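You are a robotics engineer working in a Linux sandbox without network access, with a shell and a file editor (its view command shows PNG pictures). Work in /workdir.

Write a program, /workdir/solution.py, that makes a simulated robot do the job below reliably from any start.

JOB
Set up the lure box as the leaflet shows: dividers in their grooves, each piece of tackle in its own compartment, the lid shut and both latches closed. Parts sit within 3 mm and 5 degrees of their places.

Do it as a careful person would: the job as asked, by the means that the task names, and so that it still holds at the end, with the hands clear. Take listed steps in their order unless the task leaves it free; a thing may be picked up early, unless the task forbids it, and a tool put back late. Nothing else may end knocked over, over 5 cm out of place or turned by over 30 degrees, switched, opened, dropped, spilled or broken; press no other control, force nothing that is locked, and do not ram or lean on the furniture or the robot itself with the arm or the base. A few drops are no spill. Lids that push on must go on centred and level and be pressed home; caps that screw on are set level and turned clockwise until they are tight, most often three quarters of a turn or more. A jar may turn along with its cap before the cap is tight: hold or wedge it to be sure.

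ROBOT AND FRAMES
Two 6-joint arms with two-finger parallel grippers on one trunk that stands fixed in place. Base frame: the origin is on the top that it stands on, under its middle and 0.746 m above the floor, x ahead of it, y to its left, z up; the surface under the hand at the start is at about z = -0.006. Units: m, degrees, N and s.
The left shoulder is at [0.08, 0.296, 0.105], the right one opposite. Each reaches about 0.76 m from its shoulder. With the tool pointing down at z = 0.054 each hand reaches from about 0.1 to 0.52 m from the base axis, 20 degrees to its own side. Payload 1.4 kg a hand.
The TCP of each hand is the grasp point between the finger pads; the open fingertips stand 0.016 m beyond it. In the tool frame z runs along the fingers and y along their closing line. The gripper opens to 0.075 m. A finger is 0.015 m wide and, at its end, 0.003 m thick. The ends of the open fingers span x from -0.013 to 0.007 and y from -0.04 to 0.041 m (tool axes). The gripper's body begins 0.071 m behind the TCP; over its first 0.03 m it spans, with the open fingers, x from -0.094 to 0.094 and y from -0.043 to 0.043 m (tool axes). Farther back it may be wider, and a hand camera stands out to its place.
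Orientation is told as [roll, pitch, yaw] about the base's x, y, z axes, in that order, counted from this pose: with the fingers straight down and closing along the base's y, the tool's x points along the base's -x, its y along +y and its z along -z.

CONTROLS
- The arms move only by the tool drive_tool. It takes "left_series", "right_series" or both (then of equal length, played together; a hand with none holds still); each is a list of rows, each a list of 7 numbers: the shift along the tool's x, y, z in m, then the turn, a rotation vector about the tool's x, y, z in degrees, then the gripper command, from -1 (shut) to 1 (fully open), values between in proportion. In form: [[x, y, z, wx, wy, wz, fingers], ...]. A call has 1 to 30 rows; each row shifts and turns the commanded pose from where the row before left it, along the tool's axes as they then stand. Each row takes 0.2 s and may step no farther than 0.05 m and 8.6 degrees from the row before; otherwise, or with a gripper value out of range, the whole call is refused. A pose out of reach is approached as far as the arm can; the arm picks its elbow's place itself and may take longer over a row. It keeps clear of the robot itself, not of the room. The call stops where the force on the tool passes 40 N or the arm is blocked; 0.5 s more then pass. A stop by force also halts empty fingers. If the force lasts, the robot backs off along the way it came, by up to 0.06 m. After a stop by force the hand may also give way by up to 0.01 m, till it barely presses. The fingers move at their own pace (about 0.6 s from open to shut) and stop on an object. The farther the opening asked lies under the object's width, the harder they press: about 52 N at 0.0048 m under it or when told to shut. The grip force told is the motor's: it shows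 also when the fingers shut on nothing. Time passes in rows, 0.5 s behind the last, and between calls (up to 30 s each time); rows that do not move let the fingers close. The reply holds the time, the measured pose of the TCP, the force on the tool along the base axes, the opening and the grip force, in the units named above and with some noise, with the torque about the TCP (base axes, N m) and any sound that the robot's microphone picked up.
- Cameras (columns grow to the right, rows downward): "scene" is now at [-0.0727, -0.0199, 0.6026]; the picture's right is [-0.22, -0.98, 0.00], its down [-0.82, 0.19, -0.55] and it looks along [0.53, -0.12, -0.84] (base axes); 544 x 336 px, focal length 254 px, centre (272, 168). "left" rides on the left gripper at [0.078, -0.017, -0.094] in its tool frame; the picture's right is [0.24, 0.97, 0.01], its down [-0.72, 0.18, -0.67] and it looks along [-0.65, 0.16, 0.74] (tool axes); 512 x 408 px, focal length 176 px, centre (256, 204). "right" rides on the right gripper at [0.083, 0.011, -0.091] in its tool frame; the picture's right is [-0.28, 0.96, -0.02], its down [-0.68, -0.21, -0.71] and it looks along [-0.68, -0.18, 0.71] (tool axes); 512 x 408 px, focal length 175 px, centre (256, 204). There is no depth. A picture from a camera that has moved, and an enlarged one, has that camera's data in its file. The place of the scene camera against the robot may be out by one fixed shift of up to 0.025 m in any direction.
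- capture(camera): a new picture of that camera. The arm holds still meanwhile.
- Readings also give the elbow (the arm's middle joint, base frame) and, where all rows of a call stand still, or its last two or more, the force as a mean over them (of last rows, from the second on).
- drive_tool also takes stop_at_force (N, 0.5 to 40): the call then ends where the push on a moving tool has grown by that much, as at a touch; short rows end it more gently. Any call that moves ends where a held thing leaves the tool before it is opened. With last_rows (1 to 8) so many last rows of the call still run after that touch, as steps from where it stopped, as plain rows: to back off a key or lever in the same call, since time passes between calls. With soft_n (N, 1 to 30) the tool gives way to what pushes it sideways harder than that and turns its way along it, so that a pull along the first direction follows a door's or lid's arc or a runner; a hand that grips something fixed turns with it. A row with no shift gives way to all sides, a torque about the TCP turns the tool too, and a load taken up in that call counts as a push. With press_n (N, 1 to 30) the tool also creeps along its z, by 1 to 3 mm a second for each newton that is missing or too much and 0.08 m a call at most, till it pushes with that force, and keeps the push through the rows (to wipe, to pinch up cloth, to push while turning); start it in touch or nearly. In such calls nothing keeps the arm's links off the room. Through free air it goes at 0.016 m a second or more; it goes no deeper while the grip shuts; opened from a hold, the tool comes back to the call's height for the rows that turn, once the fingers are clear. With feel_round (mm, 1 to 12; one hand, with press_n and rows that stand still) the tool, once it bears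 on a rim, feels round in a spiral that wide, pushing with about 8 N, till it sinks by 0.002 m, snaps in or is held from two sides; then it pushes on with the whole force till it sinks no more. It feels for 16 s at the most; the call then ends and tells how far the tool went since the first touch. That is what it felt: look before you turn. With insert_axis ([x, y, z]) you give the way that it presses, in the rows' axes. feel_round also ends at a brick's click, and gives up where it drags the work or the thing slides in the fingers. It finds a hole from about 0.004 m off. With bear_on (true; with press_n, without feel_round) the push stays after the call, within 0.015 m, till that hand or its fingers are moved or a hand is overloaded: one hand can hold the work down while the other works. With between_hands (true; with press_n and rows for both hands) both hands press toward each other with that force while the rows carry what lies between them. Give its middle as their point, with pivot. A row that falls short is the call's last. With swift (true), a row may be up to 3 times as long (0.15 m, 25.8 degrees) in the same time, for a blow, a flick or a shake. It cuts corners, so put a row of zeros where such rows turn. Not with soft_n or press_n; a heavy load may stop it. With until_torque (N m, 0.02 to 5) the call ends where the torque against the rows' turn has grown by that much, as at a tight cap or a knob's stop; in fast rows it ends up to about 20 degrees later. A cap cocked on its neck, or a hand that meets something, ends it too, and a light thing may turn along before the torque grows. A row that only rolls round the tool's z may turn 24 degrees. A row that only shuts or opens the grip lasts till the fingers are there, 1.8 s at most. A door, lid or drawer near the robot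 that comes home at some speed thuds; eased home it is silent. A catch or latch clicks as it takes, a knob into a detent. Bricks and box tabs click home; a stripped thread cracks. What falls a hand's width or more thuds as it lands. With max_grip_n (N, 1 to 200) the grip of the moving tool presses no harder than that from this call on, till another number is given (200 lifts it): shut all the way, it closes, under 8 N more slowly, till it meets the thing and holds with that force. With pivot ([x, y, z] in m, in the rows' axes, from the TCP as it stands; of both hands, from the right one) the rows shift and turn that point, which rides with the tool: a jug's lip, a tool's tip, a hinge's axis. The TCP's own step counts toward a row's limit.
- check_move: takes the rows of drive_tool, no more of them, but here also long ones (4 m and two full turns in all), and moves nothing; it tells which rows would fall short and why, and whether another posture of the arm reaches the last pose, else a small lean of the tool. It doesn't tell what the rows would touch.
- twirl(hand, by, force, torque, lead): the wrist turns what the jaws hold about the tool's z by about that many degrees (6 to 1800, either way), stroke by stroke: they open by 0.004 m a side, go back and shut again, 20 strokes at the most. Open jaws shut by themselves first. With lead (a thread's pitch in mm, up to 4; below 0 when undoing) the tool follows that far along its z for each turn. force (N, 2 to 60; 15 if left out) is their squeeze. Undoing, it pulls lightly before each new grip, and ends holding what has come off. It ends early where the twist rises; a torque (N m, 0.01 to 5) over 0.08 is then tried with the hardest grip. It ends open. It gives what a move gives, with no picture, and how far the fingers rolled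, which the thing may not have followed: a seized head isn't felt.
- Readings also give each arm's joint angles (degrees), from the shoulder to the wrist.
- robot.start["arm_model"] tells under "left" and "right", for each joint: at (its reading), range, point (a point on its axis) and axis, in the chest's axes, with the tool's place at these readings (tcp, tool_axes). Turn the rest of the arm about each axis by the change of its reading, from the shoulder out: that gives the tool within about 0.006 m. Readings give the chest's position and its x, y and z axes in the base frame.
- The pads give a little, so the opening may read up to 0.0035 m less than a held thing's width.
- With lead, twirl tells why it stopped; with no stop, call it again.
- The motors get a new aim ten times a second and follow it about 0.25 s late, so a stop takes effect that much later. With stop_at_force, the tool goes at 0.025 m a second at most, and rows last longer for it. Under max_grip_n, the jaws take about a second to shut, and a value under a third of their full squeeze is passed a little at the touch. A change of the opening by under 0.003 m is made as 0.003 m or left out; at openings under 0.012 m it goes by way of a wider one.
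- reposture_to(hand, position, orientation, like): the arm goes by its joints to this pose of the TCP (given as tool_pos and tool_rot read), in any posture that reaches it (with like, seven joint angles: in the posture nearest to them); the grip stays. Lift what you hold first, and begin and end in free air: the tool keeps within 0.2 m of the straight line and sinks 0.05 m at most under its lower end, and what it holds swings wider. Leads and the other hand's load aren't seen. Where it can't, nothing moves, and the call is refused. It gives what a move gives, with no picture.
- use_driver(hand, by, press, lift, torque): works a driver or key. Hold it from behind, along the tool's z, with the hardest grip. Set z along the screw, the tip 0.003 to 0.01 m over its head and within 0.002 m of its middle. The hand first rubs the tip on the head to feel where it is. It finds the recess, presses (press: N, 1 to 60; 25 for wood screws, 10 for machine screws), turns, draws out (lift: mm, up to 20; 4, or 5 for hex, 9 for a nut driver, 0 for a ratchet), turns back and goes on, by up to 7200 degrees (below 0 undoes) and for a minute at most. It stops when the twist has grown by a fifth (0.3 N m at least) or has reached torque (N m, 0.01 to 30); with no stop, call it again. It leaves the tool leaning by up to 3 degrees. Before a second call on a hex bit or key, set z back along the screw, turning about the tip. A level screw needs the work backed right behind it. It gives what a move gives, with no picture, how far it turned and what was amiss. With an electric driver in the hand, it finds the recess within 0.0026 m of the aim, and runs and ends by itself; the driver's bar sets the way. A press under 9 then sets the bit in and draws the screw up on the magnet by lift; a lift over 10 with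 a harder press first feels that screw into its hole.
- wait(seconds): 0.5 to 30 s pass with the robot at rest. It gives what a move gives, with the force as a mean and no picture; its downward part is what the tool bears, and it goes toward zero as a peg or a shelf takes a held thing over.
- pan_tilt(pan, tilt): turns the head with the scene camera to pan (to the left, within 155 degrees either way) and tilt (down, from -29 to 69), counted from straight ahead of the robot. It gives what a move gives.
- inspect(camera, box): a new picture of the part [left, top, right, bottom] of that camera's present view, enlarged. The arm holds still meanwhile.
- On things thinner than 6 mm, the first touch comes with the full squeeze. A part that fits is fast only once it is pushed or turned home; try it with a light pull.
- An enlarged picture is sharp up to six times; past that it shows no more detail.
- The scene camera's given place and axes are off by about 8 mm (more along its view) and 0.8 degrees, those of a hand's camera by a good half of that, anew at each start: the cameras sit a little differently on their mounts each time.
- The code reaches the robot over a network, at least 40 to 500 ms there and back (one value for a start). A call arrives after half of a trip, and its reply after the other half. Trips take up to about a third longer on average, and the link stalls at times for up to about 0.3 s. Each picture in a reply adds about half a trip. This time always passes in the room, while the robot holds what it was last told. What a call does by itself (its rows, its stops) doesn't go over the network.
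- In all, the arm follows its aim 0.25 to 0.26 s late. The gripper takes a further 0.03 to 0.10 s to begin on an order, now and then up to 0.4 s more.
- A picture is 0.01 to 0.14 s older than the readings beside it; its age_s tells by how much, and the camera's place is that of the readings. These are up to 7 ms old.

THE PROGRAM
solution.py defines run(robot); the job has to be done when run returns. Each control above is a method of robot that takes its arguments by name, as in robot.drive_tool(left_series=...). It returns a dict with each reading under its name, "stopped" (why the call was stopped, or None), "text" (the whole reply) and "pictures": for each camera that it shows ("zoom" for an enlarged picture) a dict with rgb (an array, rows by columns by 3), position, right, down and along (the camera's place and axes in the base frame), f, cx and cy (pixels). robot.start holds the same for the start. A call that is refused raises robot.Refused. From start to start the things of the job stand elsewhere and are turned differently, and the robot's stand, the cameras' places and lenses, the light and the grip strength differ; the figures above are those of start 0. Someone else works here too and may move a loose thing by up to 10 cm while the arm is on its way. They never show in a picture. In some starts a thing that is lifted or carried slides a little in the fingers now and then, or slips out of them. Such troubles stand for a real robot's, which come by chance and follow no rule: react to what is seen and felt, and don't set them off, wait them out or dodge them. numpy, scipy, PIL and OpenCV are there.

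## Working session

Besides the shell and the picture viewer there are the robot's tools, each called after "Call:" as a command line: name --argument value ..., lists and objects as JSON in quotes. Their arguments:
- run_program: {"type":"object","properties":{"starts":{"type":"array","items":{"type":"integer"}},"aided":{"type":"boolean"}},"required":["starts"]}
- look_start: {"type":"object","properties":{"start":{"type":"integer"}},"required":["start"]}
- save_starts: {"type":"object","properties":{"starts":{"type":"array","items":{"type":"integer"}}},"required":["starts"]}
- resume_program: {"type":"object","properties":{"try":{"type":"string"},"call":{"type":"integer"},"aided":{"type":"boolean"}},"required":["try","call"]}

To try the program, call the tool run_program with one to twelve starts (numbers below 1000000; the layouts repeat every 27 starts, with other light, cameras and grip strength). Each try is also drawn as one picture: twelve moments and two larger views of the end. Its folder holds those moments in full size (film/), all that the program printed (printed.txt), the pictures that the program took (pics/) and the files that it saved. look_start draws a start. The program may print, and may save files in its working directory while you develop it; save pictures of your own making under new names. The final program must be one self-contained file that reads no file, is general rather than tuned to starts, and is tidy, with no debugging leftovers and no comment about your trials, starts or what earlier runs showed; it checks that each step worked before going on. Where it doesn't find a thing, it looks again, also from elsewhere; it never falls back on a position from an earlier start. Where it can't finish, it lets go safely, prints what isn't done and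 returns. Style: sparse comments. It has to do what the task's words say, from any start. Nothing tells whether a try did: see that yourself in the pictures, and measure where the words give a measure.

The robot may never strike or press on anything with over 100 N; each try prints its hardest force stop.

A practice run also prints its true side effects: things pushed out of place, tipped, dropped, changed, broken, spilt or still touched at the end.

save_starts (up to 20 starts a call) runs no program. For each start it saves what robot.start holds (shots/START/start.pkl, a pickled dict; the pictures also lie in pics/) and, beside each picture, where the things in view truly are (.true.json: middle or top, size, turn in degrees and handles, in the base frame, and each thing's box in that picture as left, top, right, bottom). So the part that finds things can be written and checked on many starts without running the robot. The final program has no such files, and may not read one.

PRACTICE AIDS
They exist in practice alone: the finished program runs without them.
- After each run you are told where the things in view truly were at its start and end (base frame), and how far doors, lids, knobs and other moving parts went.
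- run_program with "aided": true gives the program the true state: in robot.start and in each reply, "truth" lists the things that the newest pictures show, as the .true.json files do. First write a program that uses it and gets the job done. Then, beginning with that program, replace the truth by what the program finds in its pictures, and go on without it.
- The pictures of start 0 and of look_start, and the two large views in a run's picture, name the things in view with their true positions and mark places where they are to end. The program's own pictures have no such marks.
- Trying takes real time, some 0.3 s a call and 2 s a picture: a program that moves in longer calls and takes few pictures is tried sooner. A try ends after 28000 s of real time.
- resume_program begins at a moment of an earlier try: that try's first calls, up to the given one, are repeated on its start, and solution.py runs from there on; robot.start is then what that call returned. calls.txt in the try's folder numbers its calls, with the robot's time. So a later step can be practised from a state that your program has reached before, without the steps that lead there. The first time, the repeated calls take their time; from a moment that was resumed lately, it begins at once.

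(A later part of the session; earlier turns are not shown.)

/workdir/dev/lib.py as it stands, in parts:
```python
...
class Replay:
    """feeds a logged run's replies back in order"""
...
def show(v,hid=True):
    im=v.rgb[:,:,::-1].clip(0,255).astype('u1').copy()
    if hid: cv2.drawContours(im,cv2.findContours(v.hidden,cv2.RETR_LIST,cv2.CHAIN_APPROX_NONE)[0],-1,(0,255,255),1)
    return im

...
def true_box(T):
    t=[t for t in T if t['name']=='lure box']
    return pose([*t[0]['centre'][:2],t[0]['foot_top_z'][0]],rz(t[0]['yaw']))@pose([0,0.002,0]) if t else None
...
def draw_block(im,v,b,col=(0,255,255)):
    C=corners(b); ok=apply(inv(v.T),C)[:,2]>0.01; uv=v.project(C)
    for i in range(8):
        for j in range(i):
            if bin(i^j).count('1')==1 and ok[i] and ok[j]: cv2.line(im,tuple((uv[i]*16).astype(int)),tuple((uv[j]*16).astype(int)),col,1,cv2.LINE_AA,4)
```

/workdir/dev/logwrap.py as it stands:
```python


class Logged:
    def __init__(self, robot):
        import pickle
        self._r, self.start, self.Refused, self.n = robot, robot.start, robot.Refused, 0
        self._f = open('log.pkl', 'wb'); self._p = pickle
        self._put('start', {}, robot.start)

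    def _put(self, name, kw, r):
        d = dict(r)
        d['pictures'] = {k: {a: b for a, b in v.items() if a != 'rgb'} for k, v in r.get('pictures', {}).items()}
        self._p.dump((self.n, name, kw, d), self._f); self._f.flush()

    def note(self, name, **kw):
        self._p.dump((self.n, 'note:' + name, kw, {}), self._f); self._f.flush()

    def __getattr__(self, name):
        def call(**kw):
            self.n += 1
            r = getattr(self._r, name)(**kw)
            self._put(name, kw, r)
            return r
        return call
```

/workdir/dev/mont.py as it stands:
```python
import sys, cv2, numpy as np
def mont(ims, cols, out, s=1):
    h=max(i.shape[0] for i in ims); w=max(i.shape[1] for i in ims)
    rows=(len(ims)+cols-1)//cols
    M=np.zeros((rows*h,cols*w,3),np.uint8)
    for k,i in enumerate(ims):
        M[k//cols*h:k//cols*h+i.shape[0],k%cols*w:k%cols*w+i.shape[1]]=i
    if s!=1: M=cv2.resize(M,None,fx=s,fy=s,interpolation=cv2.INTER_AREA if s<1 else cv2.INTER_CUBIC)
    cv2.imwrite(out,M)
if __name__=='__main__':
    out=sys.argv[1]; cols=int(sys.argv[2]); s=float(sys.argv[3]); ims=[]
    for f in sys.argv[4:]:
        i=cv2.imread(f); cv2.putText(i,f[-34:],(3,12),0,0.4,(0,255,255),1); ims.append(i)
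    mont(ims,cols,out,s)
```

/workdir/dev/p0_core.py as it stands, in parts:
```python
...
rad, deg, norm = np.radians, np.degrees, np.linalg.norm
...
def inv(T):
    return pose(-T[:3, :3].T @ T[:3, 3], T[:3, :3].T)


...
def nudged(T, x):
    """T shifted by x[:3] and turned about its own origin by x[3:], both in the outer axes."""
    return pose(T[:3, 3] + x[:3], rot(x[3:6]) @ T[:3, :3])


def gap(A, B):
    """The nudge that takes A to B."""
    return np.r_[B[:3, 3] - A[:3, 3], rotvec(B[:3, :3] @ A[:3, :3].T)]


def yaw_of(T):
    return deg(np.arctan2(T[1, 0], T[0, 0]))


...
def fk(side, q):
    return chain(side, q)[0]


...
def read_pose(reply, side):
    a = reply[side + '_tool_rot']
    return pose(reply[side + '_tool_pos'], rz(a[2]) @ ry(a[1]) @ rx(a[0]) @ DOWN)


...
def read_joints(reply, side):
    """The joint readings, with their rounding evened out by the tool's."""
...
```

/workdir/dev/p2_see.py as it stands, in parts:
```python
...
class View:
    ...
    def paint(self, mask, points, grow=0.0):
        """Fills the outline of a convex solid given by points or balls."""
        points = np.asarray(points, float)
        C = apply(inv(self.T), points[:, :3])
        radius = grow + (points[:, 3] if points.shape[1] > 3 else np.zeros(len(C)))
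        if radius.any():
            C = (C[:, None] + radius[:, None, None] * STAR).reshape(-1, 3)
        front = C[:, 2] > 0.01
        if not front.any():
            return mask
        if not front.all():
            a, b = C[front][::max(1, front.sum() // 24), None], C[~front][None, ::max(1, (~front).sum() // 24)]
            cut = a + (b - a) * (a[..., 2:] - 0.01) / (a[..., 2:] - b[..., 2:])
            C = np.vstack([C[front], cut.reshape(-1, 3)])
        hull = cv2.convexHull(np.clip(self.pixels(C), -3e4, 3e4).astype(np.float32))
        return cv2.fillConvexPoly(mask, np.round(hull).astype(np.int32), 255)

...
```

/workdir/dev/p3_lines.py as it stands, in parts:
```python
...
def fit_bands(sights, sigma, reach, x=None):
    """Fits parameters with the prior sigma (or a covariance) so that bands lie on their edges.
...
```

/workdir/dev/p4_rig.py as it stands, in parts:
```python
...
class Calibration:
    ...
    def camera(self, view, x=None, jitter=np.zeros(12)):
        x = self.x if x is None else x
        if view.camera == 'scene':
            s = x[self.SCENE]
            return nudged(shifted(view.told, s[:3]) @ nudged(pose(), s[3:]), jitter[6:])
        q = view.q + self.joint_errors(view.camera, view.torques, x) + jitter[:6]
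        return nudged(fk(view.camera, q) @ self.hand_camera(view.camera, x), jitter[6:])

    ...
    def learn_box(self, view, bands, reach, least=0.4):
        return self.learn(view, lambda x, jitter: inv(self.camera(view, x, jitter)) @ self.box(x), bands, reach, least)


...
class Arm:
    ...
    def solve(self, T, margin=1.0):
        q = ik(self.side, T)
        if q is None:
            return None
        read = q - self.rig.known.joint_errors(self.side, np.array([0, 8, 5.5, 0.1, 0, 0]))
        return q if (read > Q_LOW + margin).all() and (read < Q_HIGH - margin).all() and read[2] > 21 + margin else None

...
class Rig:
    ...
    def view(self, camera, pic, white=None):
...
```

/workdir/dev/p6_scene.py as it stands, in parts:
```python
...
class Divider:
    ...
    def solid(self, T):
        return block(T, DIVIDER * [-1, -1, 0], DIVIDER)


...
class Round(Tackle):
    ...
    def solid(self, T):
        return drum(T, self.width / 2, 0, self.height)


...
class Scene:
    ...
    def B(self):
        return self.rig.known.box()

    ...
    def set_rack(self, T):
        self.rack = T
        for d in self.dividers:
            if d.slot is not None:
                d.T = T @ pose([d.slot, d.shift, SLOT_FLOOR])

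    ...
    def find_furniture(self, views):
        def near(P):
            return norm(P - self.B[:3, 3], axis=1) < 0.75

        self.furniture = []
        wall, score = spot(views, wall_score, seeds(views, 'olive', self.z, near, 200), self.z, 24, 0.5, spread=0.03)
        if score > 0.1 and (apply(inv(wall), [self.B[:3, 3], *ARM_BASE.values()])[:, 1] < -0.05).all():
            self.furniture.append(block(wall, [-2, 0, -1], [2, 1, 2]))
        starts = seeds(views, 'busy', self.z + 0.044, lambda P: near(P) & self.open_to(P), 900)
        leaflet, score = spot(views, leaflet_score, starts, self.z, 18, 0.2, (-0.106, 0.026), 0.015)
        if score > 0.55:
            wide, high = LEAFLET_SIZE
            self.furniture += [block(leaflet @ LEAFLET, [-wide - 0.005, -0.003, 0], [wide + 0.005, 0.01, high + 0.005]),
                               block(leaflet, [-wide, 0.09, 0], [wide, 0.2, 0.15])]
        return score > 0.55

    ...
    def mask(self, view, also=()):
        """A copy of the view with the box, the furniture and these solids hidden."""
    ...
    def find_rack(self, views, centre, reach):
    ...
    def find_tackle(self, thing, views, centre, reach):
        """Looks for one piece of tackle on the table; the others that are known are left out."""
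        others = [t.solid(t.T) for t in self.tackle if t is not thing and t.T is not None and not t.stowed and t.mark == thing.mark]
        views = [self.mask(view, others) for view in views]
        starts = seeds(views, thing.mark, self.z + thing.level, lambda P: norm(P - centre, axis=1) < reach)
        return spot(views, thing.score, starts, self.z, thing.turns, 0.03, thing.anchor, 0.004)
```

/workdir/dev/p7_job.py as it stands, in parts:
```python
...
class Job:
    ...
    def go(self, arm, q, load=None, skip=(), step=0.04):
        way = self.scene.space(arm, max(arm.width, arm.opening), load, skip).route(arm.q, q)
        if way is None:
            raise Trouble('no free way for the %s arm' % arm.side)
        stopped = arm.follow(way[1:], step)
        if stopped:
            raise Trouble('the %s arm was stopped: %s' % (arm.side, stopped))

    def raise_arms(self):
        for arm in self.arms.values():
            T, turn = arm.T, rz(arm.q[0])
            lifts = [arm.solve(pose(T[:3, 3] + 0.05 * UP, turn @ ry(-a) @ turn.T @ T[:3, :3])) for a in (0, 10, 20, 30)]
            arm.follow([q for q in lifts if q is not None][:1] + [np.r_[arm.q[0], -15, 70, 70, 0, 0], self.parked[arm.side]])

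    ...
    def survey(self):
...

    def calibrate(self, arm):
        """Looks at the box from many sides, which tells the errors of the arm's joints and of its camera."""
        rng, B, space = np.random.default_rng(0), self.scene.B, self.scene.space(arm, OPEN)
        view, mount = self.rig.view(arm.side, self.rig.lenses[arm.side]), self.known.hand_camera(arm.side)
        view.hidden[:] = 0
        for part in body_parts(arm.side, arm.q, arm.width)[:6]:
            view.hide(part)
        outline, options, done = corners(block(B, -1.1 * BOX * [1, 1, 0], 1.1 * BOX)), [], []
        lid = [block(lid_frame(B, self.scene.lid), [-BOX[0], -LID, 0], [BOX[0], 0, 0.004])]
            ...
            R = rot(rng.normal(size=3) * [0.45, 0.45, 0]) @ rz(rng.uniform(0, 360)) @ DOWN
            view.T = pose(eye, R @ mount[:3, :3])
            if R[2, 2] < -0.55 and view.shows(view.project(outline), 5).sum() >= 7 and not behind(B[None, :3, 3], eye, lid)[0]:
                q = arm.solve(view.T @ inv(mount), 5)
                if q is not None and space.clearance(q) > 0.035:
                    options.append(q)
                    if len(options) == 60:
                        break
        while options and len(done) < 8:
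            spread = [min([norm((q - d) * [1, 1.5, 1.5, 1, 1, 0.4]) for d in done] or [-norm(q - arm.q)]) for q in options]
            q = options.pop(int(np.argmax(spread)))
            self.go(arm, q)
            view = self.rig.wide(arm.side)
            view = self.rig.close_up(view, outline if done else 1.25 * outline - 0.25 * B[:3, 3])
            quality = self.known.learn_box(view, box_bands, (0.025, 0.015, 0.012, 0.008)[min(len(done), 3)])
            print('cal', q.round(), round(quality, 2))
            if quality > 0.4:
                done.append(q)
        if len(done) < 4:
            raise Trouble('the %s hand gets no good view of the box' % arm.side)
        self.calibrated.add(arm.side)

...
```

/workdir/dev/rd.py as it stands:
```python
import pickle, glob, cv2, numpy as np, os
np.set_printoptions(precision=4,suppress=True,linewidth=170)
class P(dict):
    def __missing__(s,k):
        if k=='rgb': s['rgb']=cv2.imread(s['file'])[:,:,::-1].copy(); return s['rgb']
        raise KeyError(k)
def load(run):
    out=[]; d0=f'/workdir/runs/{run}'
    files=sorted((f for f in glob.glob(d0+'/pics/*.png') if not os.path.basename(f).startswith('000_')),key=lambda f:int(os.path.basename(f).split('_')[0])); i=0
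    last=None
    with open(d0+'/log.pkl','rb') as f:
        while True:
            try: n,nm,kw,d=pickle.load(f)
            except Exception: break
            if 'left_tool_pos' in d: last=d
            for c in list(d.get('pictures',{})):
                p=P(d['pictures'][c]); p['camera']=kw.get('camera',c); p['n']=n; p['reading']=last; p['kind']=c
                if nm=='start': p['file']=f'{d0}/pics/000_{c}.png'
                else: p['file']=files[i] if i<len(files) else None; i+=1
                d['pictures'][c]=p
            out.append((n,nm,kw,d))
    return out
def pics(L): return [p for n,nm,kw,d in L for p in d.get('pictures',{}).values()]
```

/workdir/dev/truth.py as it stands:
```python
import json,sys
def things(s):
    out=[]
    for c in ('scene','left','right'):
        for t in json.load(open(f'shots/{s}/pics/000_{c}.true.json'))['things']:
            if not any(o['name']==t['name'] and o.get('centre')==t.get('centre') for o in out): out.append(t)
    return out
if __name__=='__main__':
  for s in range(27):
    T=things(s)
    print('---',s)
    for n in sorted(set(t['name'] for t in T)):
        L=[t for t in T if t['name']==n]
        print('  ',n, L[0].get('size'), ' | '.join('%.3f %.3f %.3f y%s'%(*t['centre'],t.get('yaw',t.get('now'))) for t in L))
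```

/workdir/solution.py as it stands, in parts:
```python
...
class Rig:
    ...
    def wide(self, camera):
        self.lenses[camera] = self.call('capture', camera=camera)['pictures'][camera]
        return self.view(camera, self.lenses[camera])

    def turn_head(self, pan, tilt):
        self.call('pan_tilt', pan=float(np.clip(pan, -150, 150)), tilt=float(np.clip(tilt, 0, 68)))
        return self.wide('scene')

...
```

View /tmp/a.png

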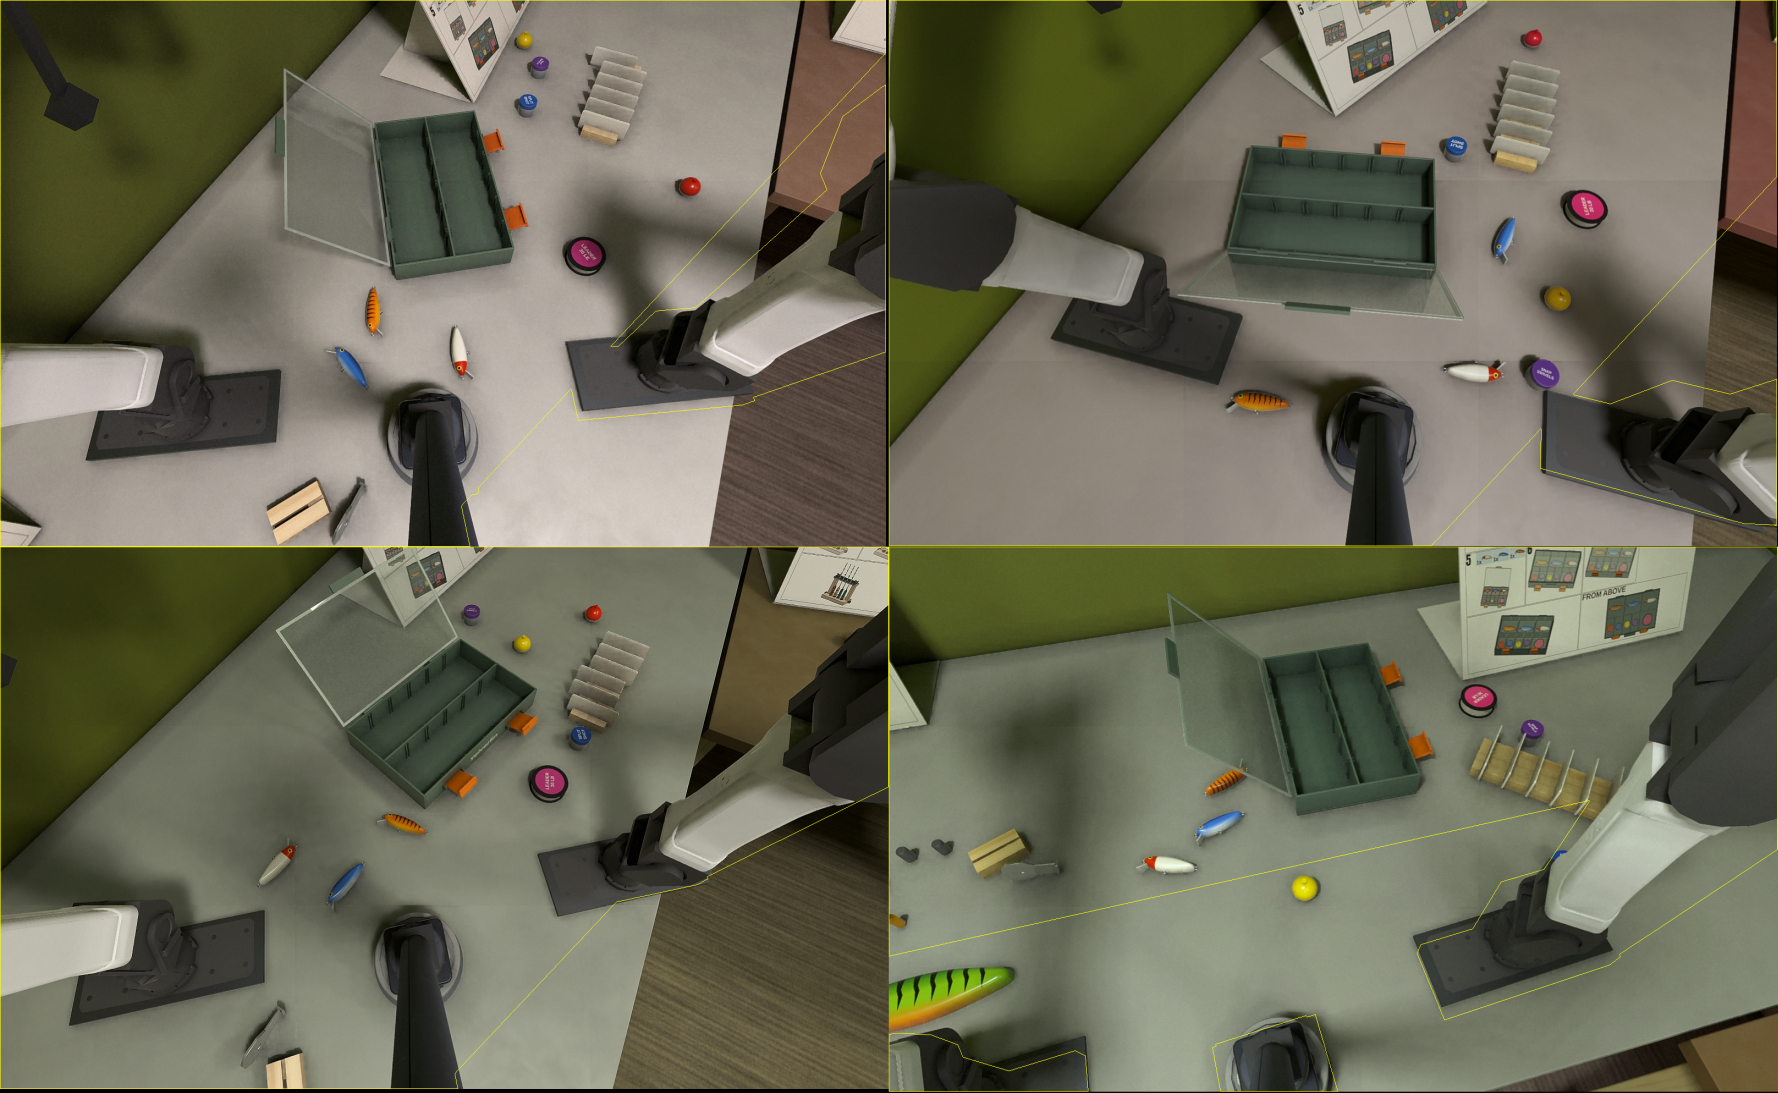

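```bash
cd /workdir; sed -i 's/block(wall, \[-2, 0, -1\], \[2, 1, 2\])/block(wall, [-2, 0, 0], [2, 1, 2])/' dev/p6_scene.py
cat > dev/g1.py <<'E'
import sys; sys.path.insert(0,'/workdir/dev')
from lib import *
import time,io,contextlib
for n in (108,113,114,119):
    job=Job(Replay(f'021_start{n}')); sc=job.scene
    with contextlib.redirect_stdout(io.StringIO()):
        job.raise_arms(); job.survey(); job.calibrate(job.arms['right']); v=job.overview; v.T=job.known.camera(v)
    T=truth.things(n)
    if n==108:
        for t in T: print(t)
    im=show(sc.mask(v)); t0=time.time()
    for t in sc.tackle:
        t.T,a=sc.find_tackle(t,[v],sc.B[:3,3],0.75)
        if t.T is not None:
            draw_block(im,v,t.solid(t.T)); o=min(T,key=lambda o:norm(np.array(o['centre'][:2])-t.T[:2,3]))
            print(n,t.name,round(a,2),o['name'],((t.T[:2,3]-o['centre'][:2])*1e3).round(1),round(yaw_of(t.T)),o.get('yaw'))
        else: print(n,t.name,None)
    R,a=sc.find_rack([v],sc.B[:3,3],0.6); sc.set_rack(R)
    for d in sc.dividers: draw_block(im,v,d.solid(d.T),(0,0,255))
    print('rack',round(a,2),R[:3,3],yaw_of(R),[(o['centre'],o.get('yaw')) for o in T if o['name']=='divider block'],time.time()-t0)
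    cv2.imwrite(f'/tmp/ov{n}.png',im)
mont([cv2.imread(f'/tmp/ov{n}.png') for n in (108,113,114,119)],2,'/tmp/a.png',0.55)
E
python3 dev/g1.py
```

```text
{'name': 'lure box', 'centre': [0.358, -0.045, 0.013], 'size': [0.27, 0.177, 0.045], 'yaw': 4.0, 'tilt': 0, 'foot_top_z': [-0.009, 0.036], 'box': [238, 111, 312, 201]}
{'name': 'divider', 'centre': [0.463, -0.333, 0.016], 'size': [0.003, 0.079, 0.039], 'yaw': -30.0, 'tilt': 3, 'foot_top_z': [-0.003, 0.036], 'box': [345, 110, 372, 126]}
{'name': 'divider', 'centre': [0.492, -0.35, 0.016], 'size': [0.003, 0.079, 0.039], 'yaw': -30.0, 'tilt': 3, 'foot_top_z': [-0.003, 0.036], 'box': [350, 103, 374, 117]}
{'name': 'divider', 'centre': [0.522, -0.367, 0.016], 'size': [0.003, 0.079, 0.039], 'yaw': -30.0, 'tilt': 3, 'foot_top_z': [-0.003, 0.036], 'box': [352, 97, 373, 109]}
{'name': 'divider', 'centre': [0.551, -0.384, 0.016], 'size': [0.003, 0.079, 0.039], 'yaw': -30.0, 'tilt': 3, 'foot_top_z': [-0.003, 0.036], 'box': [353, 90, 374, 102]}
{'name': 'divider', 'centre': [0.581, -0.401, 0.016], 'size': [0.003, 0.079, 0.039], 'yaw': -30.0, 'tilt': 3, 'foot_top_z': [-0.003, 0.036], 'box': [356, 88, 375, 95]}
{'name': 'divider', 'centre': [0.621, -0.397, 0.016], 'size': [0.003, 0.079, 0.039], 'yaw': -29.0, 'tilt': 3, 'foot_top_z': [-0.003, 0.036]}
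{'name': 'round bobber', 'centre': [0.33, -0.441, 0.008], 'size': [0.031, 0.031, 0.034], 'yaw': -35.0, 'tilt': 0, 'foot_top_z': [-0.009, 0.025], 'box': [399, 145, 409, 156]}
{'name': 'split shot tub', 'centre': [0.531, -0.217, 0.005], 'size': [0.032, 0.032, 0.028], 'yaw': -176.0, 'tilt': 0, 'foot_top_z': [-0.009, 0.019], 'box': [313, 102, 324, 114]}
{'name': 'round bobber', 'centre': [0.707, -0.245, 0.008], 'size': [0.031, 0.031, 0.034], 'yaw': 85.0, 'tilt': 0, 'foot_top_z': [-0.009, 0.025], 'box': [312, 69, 321, 78]}
{'name': 'swivel tub', 'centre': [0.627, -0.259, 0.005], 'size': [0.032, 0.032, 0.028], 'yaw': 138.0, 'tilt': 0, 'foot_top_z': [-0.009, 0.019], 'box': [320, 82, 330, 94]}
{'name': 'leader spool', 'centre': [0.226, -0.245, 0.0], 'size': [0.056, 0.056, 0.018], 'yaw': -155.0, 'tilt': 0, 'foot_top_z': [-0.009, 0.009], 'box': [338, 177, 360, 198]}
{'name': 'small crankbait', 'centre': [0.168, 0.064, 0.0], 'size': [0.069, 0.024, 0.018], 'yaw': -3.0, 'tilt': 0, 'foot_top_z': [-0.009, 0.009], 'box': [233, 205, 242, 231]}
{'name': 'small crankbait', 'centre': [0.096, 0.1, 0.0], 'size': [0.069, 0.024, 0.018], 'yaw': -145.0, 'tilt': 0, 'foot_top_z': [-0.009, 0.009], 'box': [212, 236, 235, 259]}
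{'name': 'small crankbait', 'centre': [0.101, -0.046, 0.0], 'size': [0.069, 0.024, 0.018], 'yaw': 1.0, 'tilt': 0, 'foot_top_z': [-0.009, 0.009], 'box': [279, 226, 291, 254]}
{'name': 'lure box lid', 'centre': [0.348, 0.102, 0.102], 'handles': [[0.343, 0.161, 0.172]], 'moves': 'turns', 'axis': [-1.0, -0.07, 0.0], 'pivot': [0.352, 0.044, 0.036], 'now': 130.0, 'shut_open': [0.0, 130.0], 'box': [185, 88, 246, 193]}
108 red bobber None
108 split shot tub None
108 yellow bobber None
108 swivel tub None
108 leader spool None
108 orange crankbait None
108 blue crankbait None
108 white crankbait None
rack 0.56 [-0.0954 -0.3863 -0.0067] -93.33213778017455 [] 0.5153088569641113
113 red bobber 0.85 round bobber [3.5 4. ] 0 -128.0
113 split shot tub 0.97 split shot tub [12.   1.2] 0 84.0
113 yellow bobber 0.98 round bobber [7.9 7. ] 0 117.0
113 swivel tub 0.98 swivel tub [11.8 -3.4] 0 -101.0
113 leader spool 0.98 leader spool [10.8  2.6] 0 12.0
113 orange crankbait 0.97 small crankbait [14.5 -2.2] -84 -82.0
113 blue crankbait 1.0 small crankbait [14.5  3. ] -15 -16.0
113 white crankbait 0.78 small crankbait [6.6 2.6] 109 99.0
rack 1.74 [ 0.5055 -0.1358 -0.0077] -3.2732545062047156 [] 0.6259257793426514
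114 red bobber 1.0 divider [114.4  29.3] 0 -42.0
114 split shot tub 0.93 split shot tub [12.5  9.5] 0 -9.0
114 yellow bobber 1.0 round bobber [ 4.9 11.1] 0 -109.0
114 swivel tub 1.0 swivel tub [12.6  9.2] 0 -110.0
114 leader spool 1.0 leader spool [13.9 10.6] 0 -19.0
114 orange crankbait 0.98 small crankbait [12.2 -0.1] -126 -124.0
114 blue crankbait 0.95 small crankbait [14.6  3.6] 130 -49.0
114 white crankbait 0.87 small crankbait [2.2 8. ] 132 133.0
rack 1.83 [ 0.3923 -0.3954 -0.0045] 139.00415738214076 [([0.373, -0.403, 0.004], -42.0)] 0.6013026237487793
119 red bobber 0.27 small crankbait [2.9 9.9] 0 -115.0
119 split shot tub 0.42 small crankbait [  3.7 -19.2] 0 -76.0
119 yellow bobber 1.0 round bobber [-4.4  0.5] 0 99.0
119 swivel tub 0.92 swivel tub [-1.4 -4.1] 0 -171.0
119 leader spool 0.97 leader spool [ 5.1 -3.7] 0 111.0
119 orange crankbait 1.0 small crankbait [-3.2 -0.9] 119 112.0
119 blue crankbait 0.71 small crankbait [ 1.8 12.8] 116 -76.0
119 white crankbait None
rack 1.63 [ 0.2778 -0.4264 -0.0024] -132.36259288098464 [] 0.5729222297668457
```

View /tmp/a.png

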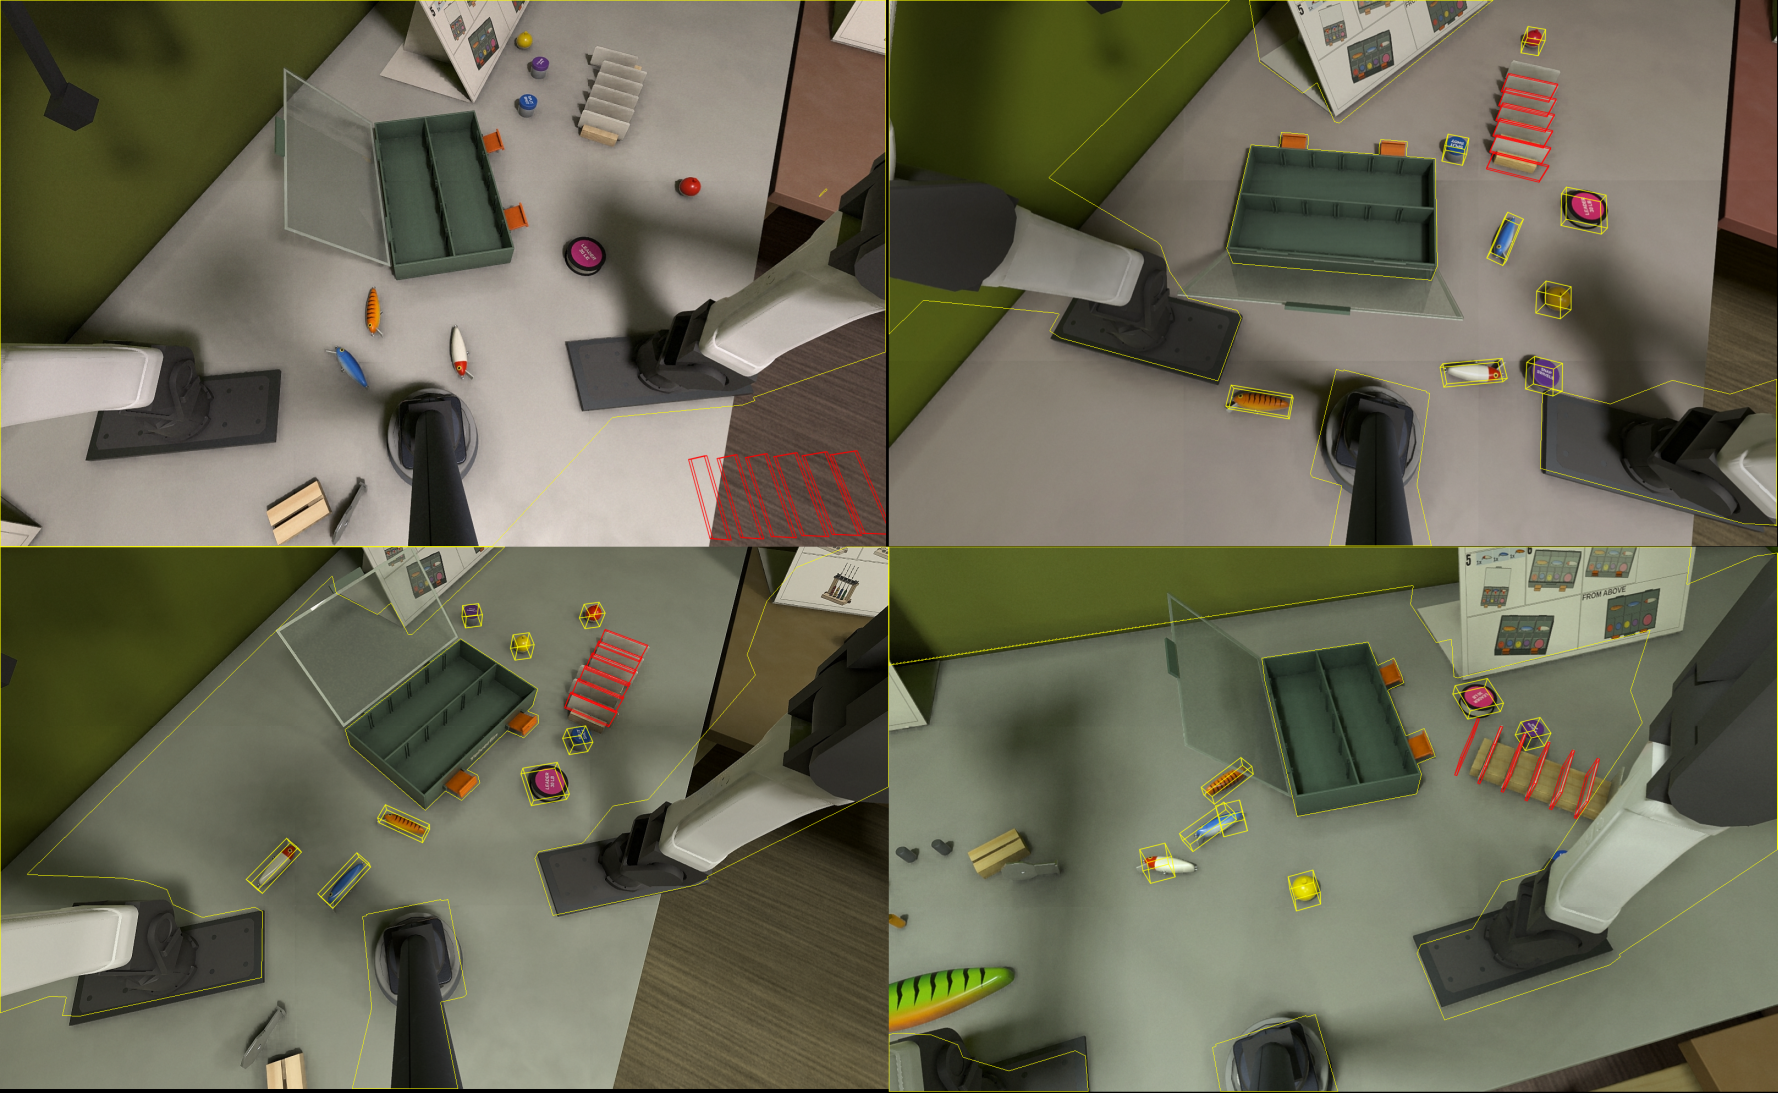

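```bash
cd /workdir; sed -i 's/np.clip(self.pixels(C), -3e4, 3e4)/np.clip(self.pixels(C), -2e6, 2e6)/' dev/p2_see.py
cat > dev/g2.py <<'E'
import sys; sys.path.insert(0,'/workdir/dev')
from lib import *
import time,io,contextlib
for n in (108,113,114,119):
    job=Job(Replay(f'021_start{n}')); sc=job.scene
    with contextlib.redirect_stdout(io.StringIO()):
        job.raise_arms(); job.survey(); B0=sc.B; job.calibrate(job.arms['right']); v=job.overview; v.T=job.known.camera(v)
    T=truth.things(n); Bt=true_box(T); x=job.known.x; sd=np.sqrt(np.diag(job.known.cov))
    print(n,'before',(gap(Bt,B0)*[1e3,1e3,1e3,57,57,57]).round(1),'after',(gap(Bt,sc.B)*[1e3,1e3,1e3,57,57,57]).round(1),'sd',(sd[:4]*1e3).round(1))
    print('  scene',(x[4:13]*1e3).round(1),(sd[4:13]*1e3).round(1)); print('  arm',x[28:37].round(2),sd[28:37].round(2),(x[37:]*1e3).round(1),(sd[37:]*1e3).round(1))
    vb=copy.copy(v); q=job.known.learn_box(vb,box_bands,0.01); print('  overview fit',q,(gap(v.T,vb.T)*1e3).round(1))
E
python3 dev/g2.py
```

```text
108 before [ 9.6 -2.8 -1.4  0.   0.   0.8] after [-2.3  2.5  2.3  0.   0.   0.6] sd [ 2.8  3.2  2.4 10.7]
  scene [-10.    5.5  20.8  -0.8  -0.4  -4.2 -19.2   1.5   1.9] [6.2 5.9 6.  5.5 5.5 5.5 2.9 6.2 9.2]
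  arm [ 0.13 -0.08 -0.37  0.46 -0.18  0.55  0.02  0.07 -0.44] [0.62 0.19 0.73 0.46 0.07 0.4  0.02 0.1  0.2 ] [-1.7  1.3 -3.3  5.3 -6.7  0.3] [0.3 0.9 1.  1.2 1.2 6.7]
  overview fit 0.6984717841391334 [-0.2  0.1  0.5 -0.1  0.5 -0.2]
113 before [-5.4 -2.2  0.9  0.   0.  -0. ] after [8.9 0.7 1.3 0.  0.  0.3] sd [ 4.3  2.6  1.8 10.6]
  scene [11.6  0.9  8.7  0.4 -2.6 -0.2  3.8  0.7 -7. ] [6.3 5.8 5.8 5.5 5.5 5.5 3.  6.1 9. ]
  arm [ 0.22  0.35 -0.63 -2.1   0.61  1.78  0.01 -0.02 -0.17] [0.61 0.29 0.6  0.33 0.07 0.4  0.02 0.1  0.21] [ 1.   4.9 -0.4 -1.4 -8.3  1. ] [0.4 0.9 0.9 1.2 1.2 6.7]
  overview fit 0.6305807129772187 [ 0.3  0.3  0.1 -0.6  0.3 -0.1]
114 before [-2.6 -1.2 -1.4  0.   0.   0.1] after [11.4  7.6  0.5  0.   0.   0.4] sd [ 2.2  3.2  1.2 10.6]
  scene [ 12.4   5.6   3.   -1.4  -2.    0.6 -10.7   5.3  -9.3] [6.2 5.8 5.8 5.5 5.5 5.5 3.  6.1 9.1]
  arm [ 0.49 -0.36 -1.04 -2.23 -0.75  1.93  0.05  0.06 -0.03] [0.61 0.16 0.49 0.25 0.06 0.39 0.02 0.08 0.16] [-2.5  1.7  1.2 -0.   6.2  2. ] [0.3 0.9 0.7 1.2 1.1 6.7]
  overview fit 0.6242920657989056 [ 0.4 -0.4  0.3  0.3  0.9  0.2]
119 before [15.  -0.5 -4.9  0.   0.  -0.1] after [ 0.4  1.2  1.6  0.   0.  -0.2] sd [ 1.3  4.1  1.7 10.7]
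  scene [-13.    3.   16.8   0.2   0.4  -3.9   1.8  11.2  -5.4] [6.1 5.8 5.9 5.5 5.5 5.5 2.7 6.1 9.1]
  arm [ 0.09 -0.37  0.53 -0.57  0.27 -0.36  0.01 -0.02 -0.22] [0.62 0.2  0.63 0.39 0.07 0.39 0.02 0.09 0.15] [-5.9 -3.6  5.1  6.1  7.   0.6] [0.3 0.9 0.9 1.2 1.2 6.7]
  overview fit 0.6153276996593383 [-0.2  0.4 -0.4 -1.1 -0.6 -0.1]
```

```bash
cd /workdir; cat > dev/g3.py <<'E'
import sys; sys.path.insert(0,'/workdir/dev')
from lib import *
for n in (108,113,114,119):
    L=load(f'021_start{n}')
    print(n,set(tuple(t['centre'])+(t['yaw'],) for e in L for t in (e[3].get('truth') or []) if t['name']=='lure box'),[ (t['centre'],t['yaw']) for t in truth.things(n) if t['name']=='lure box'])
    s=L[0][3]
    print('  ',s['chest position'],[ (j['point']) for j in (s['arm_model']['right']['joints'] if 'joints' in s['arm_model']['right'] else [])][:3], list(s['arm_model']['right'].keys()))
    print('  ',(gap(fk('right',read_joints(s,'right')),read_pose(s,'right'))*1e3).round(2))
E
python3 dev/g3.py; cat runs/021_start114/out.txt | head -12
```

```text
108 {(0.358, -0.045, 0.013, 4.0)} [([0.358, -0.045, 0.013], 4.0)]
   [-0.0001, -0.0001, 0.1049] [] ['at', 'range', 'point', 'axis', 'slides', 'tcp', 'tool_axes']
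   [-0.03 -0.05  0.01  0.34  0.58  0.36]
113 {(0.278, 0.109, 0.013, 99.0)} [([0.278, 0.109, 0.013], 99.0)]
   [-0.0001, 0.0, 0.105] [] ['at', 'range', 'point', 'axis', 'slides', 'tcp', 'tool_axes']
   [ 0.01 -0.01  0.03  0.18 -0.47  0.08]
114 {(0.347, -0.108, 0.018, -54.0)} [([0.347, -0.108, 0.018], -54.0)]
   [0.0001, 0.0001, 0.1049] [] ['at', 'range', 'point', 'axis', 'slides', 'tcp', 'tool_axes']
   [-0.09 -0.04 -0.01  0.33 -0.9  -0.58]
119 {(0.436, -0.202, 0.018, -4.0)} [([0.436, -0.202, 0.018], -4.0)]
   [-0.0001, -0.0, 0.1049] [] ['at', 'range', 'point', 'axis', 'slides', 'tcp', 'tool_axes']
   [-0.01  0.05  0.03  0.19 -0.45 -0.07]
box 0.6392658792949277
leaflet True 3
cal [-41.  26. 110.  71. -51.  62.] 0.57
cal [ 73. -49. 147.  50.  46. -69.] 0.54
cal [63. 26. 79. 73. 25. 17.] 0.53
cal [ -9. -52. 128.  65. -32.  59.] 0.12
cal [ 10. -38. 150.  47. -34.  82.] 0.48
cal [   6.  -17.  107.   81.   -9. -101.] 0.55
cal [  13.   36.   55.   82.  -12. -103.] 0.65
cal [ 51.  -3. 113.  70.  -5. 111.] 0.58
cal [ 50. -45. 119.  66.  12.  71.] 0.52
red bobber -1.0
```

```bash
cd /workdir; cat > dev/g4.py <<'E'
import sys; sys.path.insert(0,'/workdir/dev')
from lib import *
import time,io,contextlib
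for n in (108,113,114,119):
    job=Job(Replay(f'021_start{n}')); sc=job.scene; K=job.known; V=[]
    old=K.learn_box
    def lb(view,*a,**k):
        q=old(view,*a,**k)
        if view.camera=='right' and q>.4: V.append(view); hist.append((gap(Bt,sc.B)[:3]*1e3).round(1))
        return q
    K.learn_box=lb; Bt=true_box(truth.things(n)); hist=[]
    with contextlib.redirect_stdout(io.StringIO()):
        job.raise_arms(); job.survey(); job.calibrate(job.arms['right'])
    print(n,[list(h) for h in np.array(hist).tolist()])
    M=[]
    for v in V:
        T0=inv(sc.B)@v.T
        x,cov,q=fit_bands([(v,lambda y:inv(nudged(T0,y)),box_bands)],[.01]*3+[.03]*3,0.002)
        M.append((nudged(T0,x),cov))
    for free in (0,1):
        def res(p):
            x=K.x.copy(); x[28:43]=p[:15]; B=nudged(Bt,[p[15],p[16],p[17],0,0,p[18]]); out=[]
            for k,(v,(m,cov)) in enumerate(zip(V,M)):
                j=np.r_[p[19+6*k:25+6*k],np.zeros(6)]
                out.append(np.linalg.solve(np.linalg.cholesky(cov+np.diag([.0002]*3+[.0005]*3)**2),gap(m,inv(B)@K.camera(v,x,j)))); out.append(j[:6]/0.1)
            return np.concatenate(out+[p[:15]/np.array([1.5]*6+[.12,.12,.5]+[.006]*3+[.007]*3),p[15:19]/(np.array([.05,.05,.02,.2]) if free else np.array([.0005,.0005,.0005,.006]))])
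        r=least_squares(res,np.zeros(19+6*len(V)),x_scale='jac'); p=r.x
        print('  free',free,'chi2',round(2*r.cost,1),p[:9].round(2),(p[9:19]*1e3).round(1))
        if n==114: print(np.c_[[v.q for v in V],p[19:].reshape(-1,6)].round(2))
E
python3 dev/g4.py
```

```text
108 [[0.0, 1.1, -2.3], [-0.9, 3.4, -1.4], [-0.2, 4.4, -0.1], [-1.3, 3.7, 0.7], [-1.1, 4.1, -0.6], [-1.2, 3.7, 0.1], [-1.9, 2.9, 1.7], [-2.3, 2.5, 2.3]]
  free 0 chi2 127.8 [-0.46 -0.29 -0.01 -0.08 -0.15  0.43  0.05  0.11 -0.38] [-1.7  1.5 -3.3  7.2 -7.2  0.2 -0.2 -0.2  0.1  3.6]
  free 1 chi2 124.1 [-0.03 -0.43 -0.34  0.44 -0.15  0.38  0.05  0.09 -0.37] [-1.6  1.3 -4.6  7.3 -7.1  0.2 -2.9  1.4  3.5 11.9]
113 [[5.8, -8.2, 2.4], [5.6, -8.3, 2.1], [8.1, -5.6, 5.9], [8.8, -5.5, 9.2], [9.7, -2.0, 3.3], [9.4, -1.9, 2.6], [9.3, 0.8, 0.1], [8.9, 0.7, 1.3]]
  free 0 chi2 219.3 [ 1.02 -0.44  0.03 -2.08  0.72  1.8   0.01  0.04 -0.11] [  1.3   5.5   0.7  -5.3 -12.2   1.3   1.2   1.6   0.4  16.2]
  free 1 chi2 153.9 [ 0.06  0.87 -1.2  -2.15  0.66  1.86 -0.02  0.07 -0.25] [  1.    5.6   3.1  -4.  -11.5   1.4  11.2   2.8  -2.7  -0.7]
114 [[1.5, 3.9, 1.5], [10.7, 0.9, 3.2], [14.6, 4.6, 6.4], [9.8, 4.8, 5.4], [11.6, 6.7, 3.0], [11.0, 6.6, 3.6], [11.1, 8.0, -0.7], [11.4, 7.6, 0.5]]
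  free 0 chi2 546.2 [ 0.13 -1.79  2.23 -2.87 -0.77  1.33  0.12 -0.19  0.21] [-1.4  1.2 -5.9  0.4  6.2  1.4  4.9  3.   1.3 10.4]
[[ -40.75   25.88  110.03   70.83  -50.21   61.94   -0.23    0.49   -0.05   -0.22    0.02   -0.2 ]
 [  74.22  -49.53  146.69   50.54   46.72  -68.56    0.25    0.06   -0.11   -0.08    0.17   -0.34]
 [  64.19   25.95   80.18   74.65   26.08   15.25   -0.37    0.03    0.14    0.08   -0.17    0.42]
 [  10.62  -37.74  151.93   48.05  -33.63   80.17    0.02    0.05   -0.06    0.03   -0.15    0.14]
 [   5.81  -16.77  107.49   83.69   -8.2  -102.47    0.16    0.      0.13    0.06    0.     -0.24]
 [  12.6    36.05   57.29   84.44  -11.12 -104.47   -0.     -0.34   -0.1     0.16   -0.16   -0.03]
 [  50.06   -2.24  113.79   72.12   -4.39  108.54    0.05   -0.1     0.46    0.05    0.21    0.4 ]
 [  48.4   -44.94  119.33   68.26   12.81   68.94    0.12   -0.19   -0.4    -0.1     0.08   -0.15]]
  free 1 chi2 270.2 [-0.   -0.5   0.33 -1.77 -0.83  1.26  0.01 -0.2  -0.38] [-1.9  0.2 -1.8 -1.2  5.2  1.5  9.8  5.3  4.   8.9]
[[ -40.75   25.88  110.03   70.83  -50.21   61.94   -0.01    0.26    0.07   -0.11   -0.08   -0.19]
 [  74.22  -49.53  146.69   50.54   46.72  -68.56    0.15    0.01    0.13   -0.03    0.24   -0.27]
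 [  64.19   25.95   80.18   74.65   26.08   15.25   -0.35    0.01    0.11    0.06   -0.15    0.39]
 [  10.62  -37.74  151.93   48.05  -33.63   80.17    0.06    0.06   -0.06    0.02   -0.15    0.12]
 [   5.81  -16.77  107.49   83.69   -8.2  -102.47    0.25   -0.01    0.04   -0.02   -0.01   -0.19]
 [  12.6    36.05   57.29   84.44  -11.12 -104.47   -0.02   -0.22   -0.19    0.15   -0.22    0.01]
 [  50.06   -2.24  113.79   72.12   -4.39  108.54   -0.18    0.02    0.23   -0.      0.3     0.25]
 [  48.4   -44.94  119.33   68.26   12.81   68.94    0.1    -0.14   -0.32   -0.08    0.06   -0.12]]
119 [[1.1, 3.0, 0.4], [1.5, 2.1, 2.0], [-2.6, 0.6, 6.9], [-0.1, 1.3, 3.6], [-0.8, 1.2, 3.8], [-0.4, 1.1, 2.2], [-0.3, 1.1, 2.0], [0.4, 1.2, 1.6]]
  free 0 chi2 207.1 [-0.1  -0.37  0.79 -0.73  0.22 -0.38 -0.03  0.   -0.32] [-6.  -3.4  4.7  8.3  6.8 -0.   0.3  0.2  0.3 -5.6]
  free 1 chi2 200.3 [-0.   -0.22  0.17  0.04  0.22 -0.35 -0.04 -0.03 -0.44] [-6.1 -3.4  4.8  8.4  6.8  0.   0.3  0.9  3.7 -4.5]
```

```bash
cd /workdir; cat > dev/r9.py <<'E'

def run(robot):
    robot = Logged(robot); job=Job(robot); rig=job.rig; R=rig.arms['right']; sc=job.scene
    import contextlib,io
    with open('out.txt','w') as f, contextlib.redirect_stdout(f):
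        job.raise_arms(); job.survey(); job.calibrate(R,40)
        robot.note('calibrated',x=job.known.x,cov=job.known.cov,rough=job.known.rough_box)
    rig.turn_head(120,0); rig.wide('left')
E
python3 - <<'E'
s=open('/workdir/dev/p7_job.py').read()
s=s.replace("def calibrate(self, arm):","def calibrate(self, arm, count=8):").replace("len(done) < 8","len(done) < count").replace("""            self.go(arm, q)
            view = self.rig.wide""","""            try:
                self.go(arm, q)
            except Trouble:
                continue
            view = self.rig.wide""")
open('/workdir/dev/p7_job.py','w').write(s)
E
cat dev/p[0-9]_*.py dev/logwrap.py dev/r9.py > solution.py
```

```text
(no output)
```

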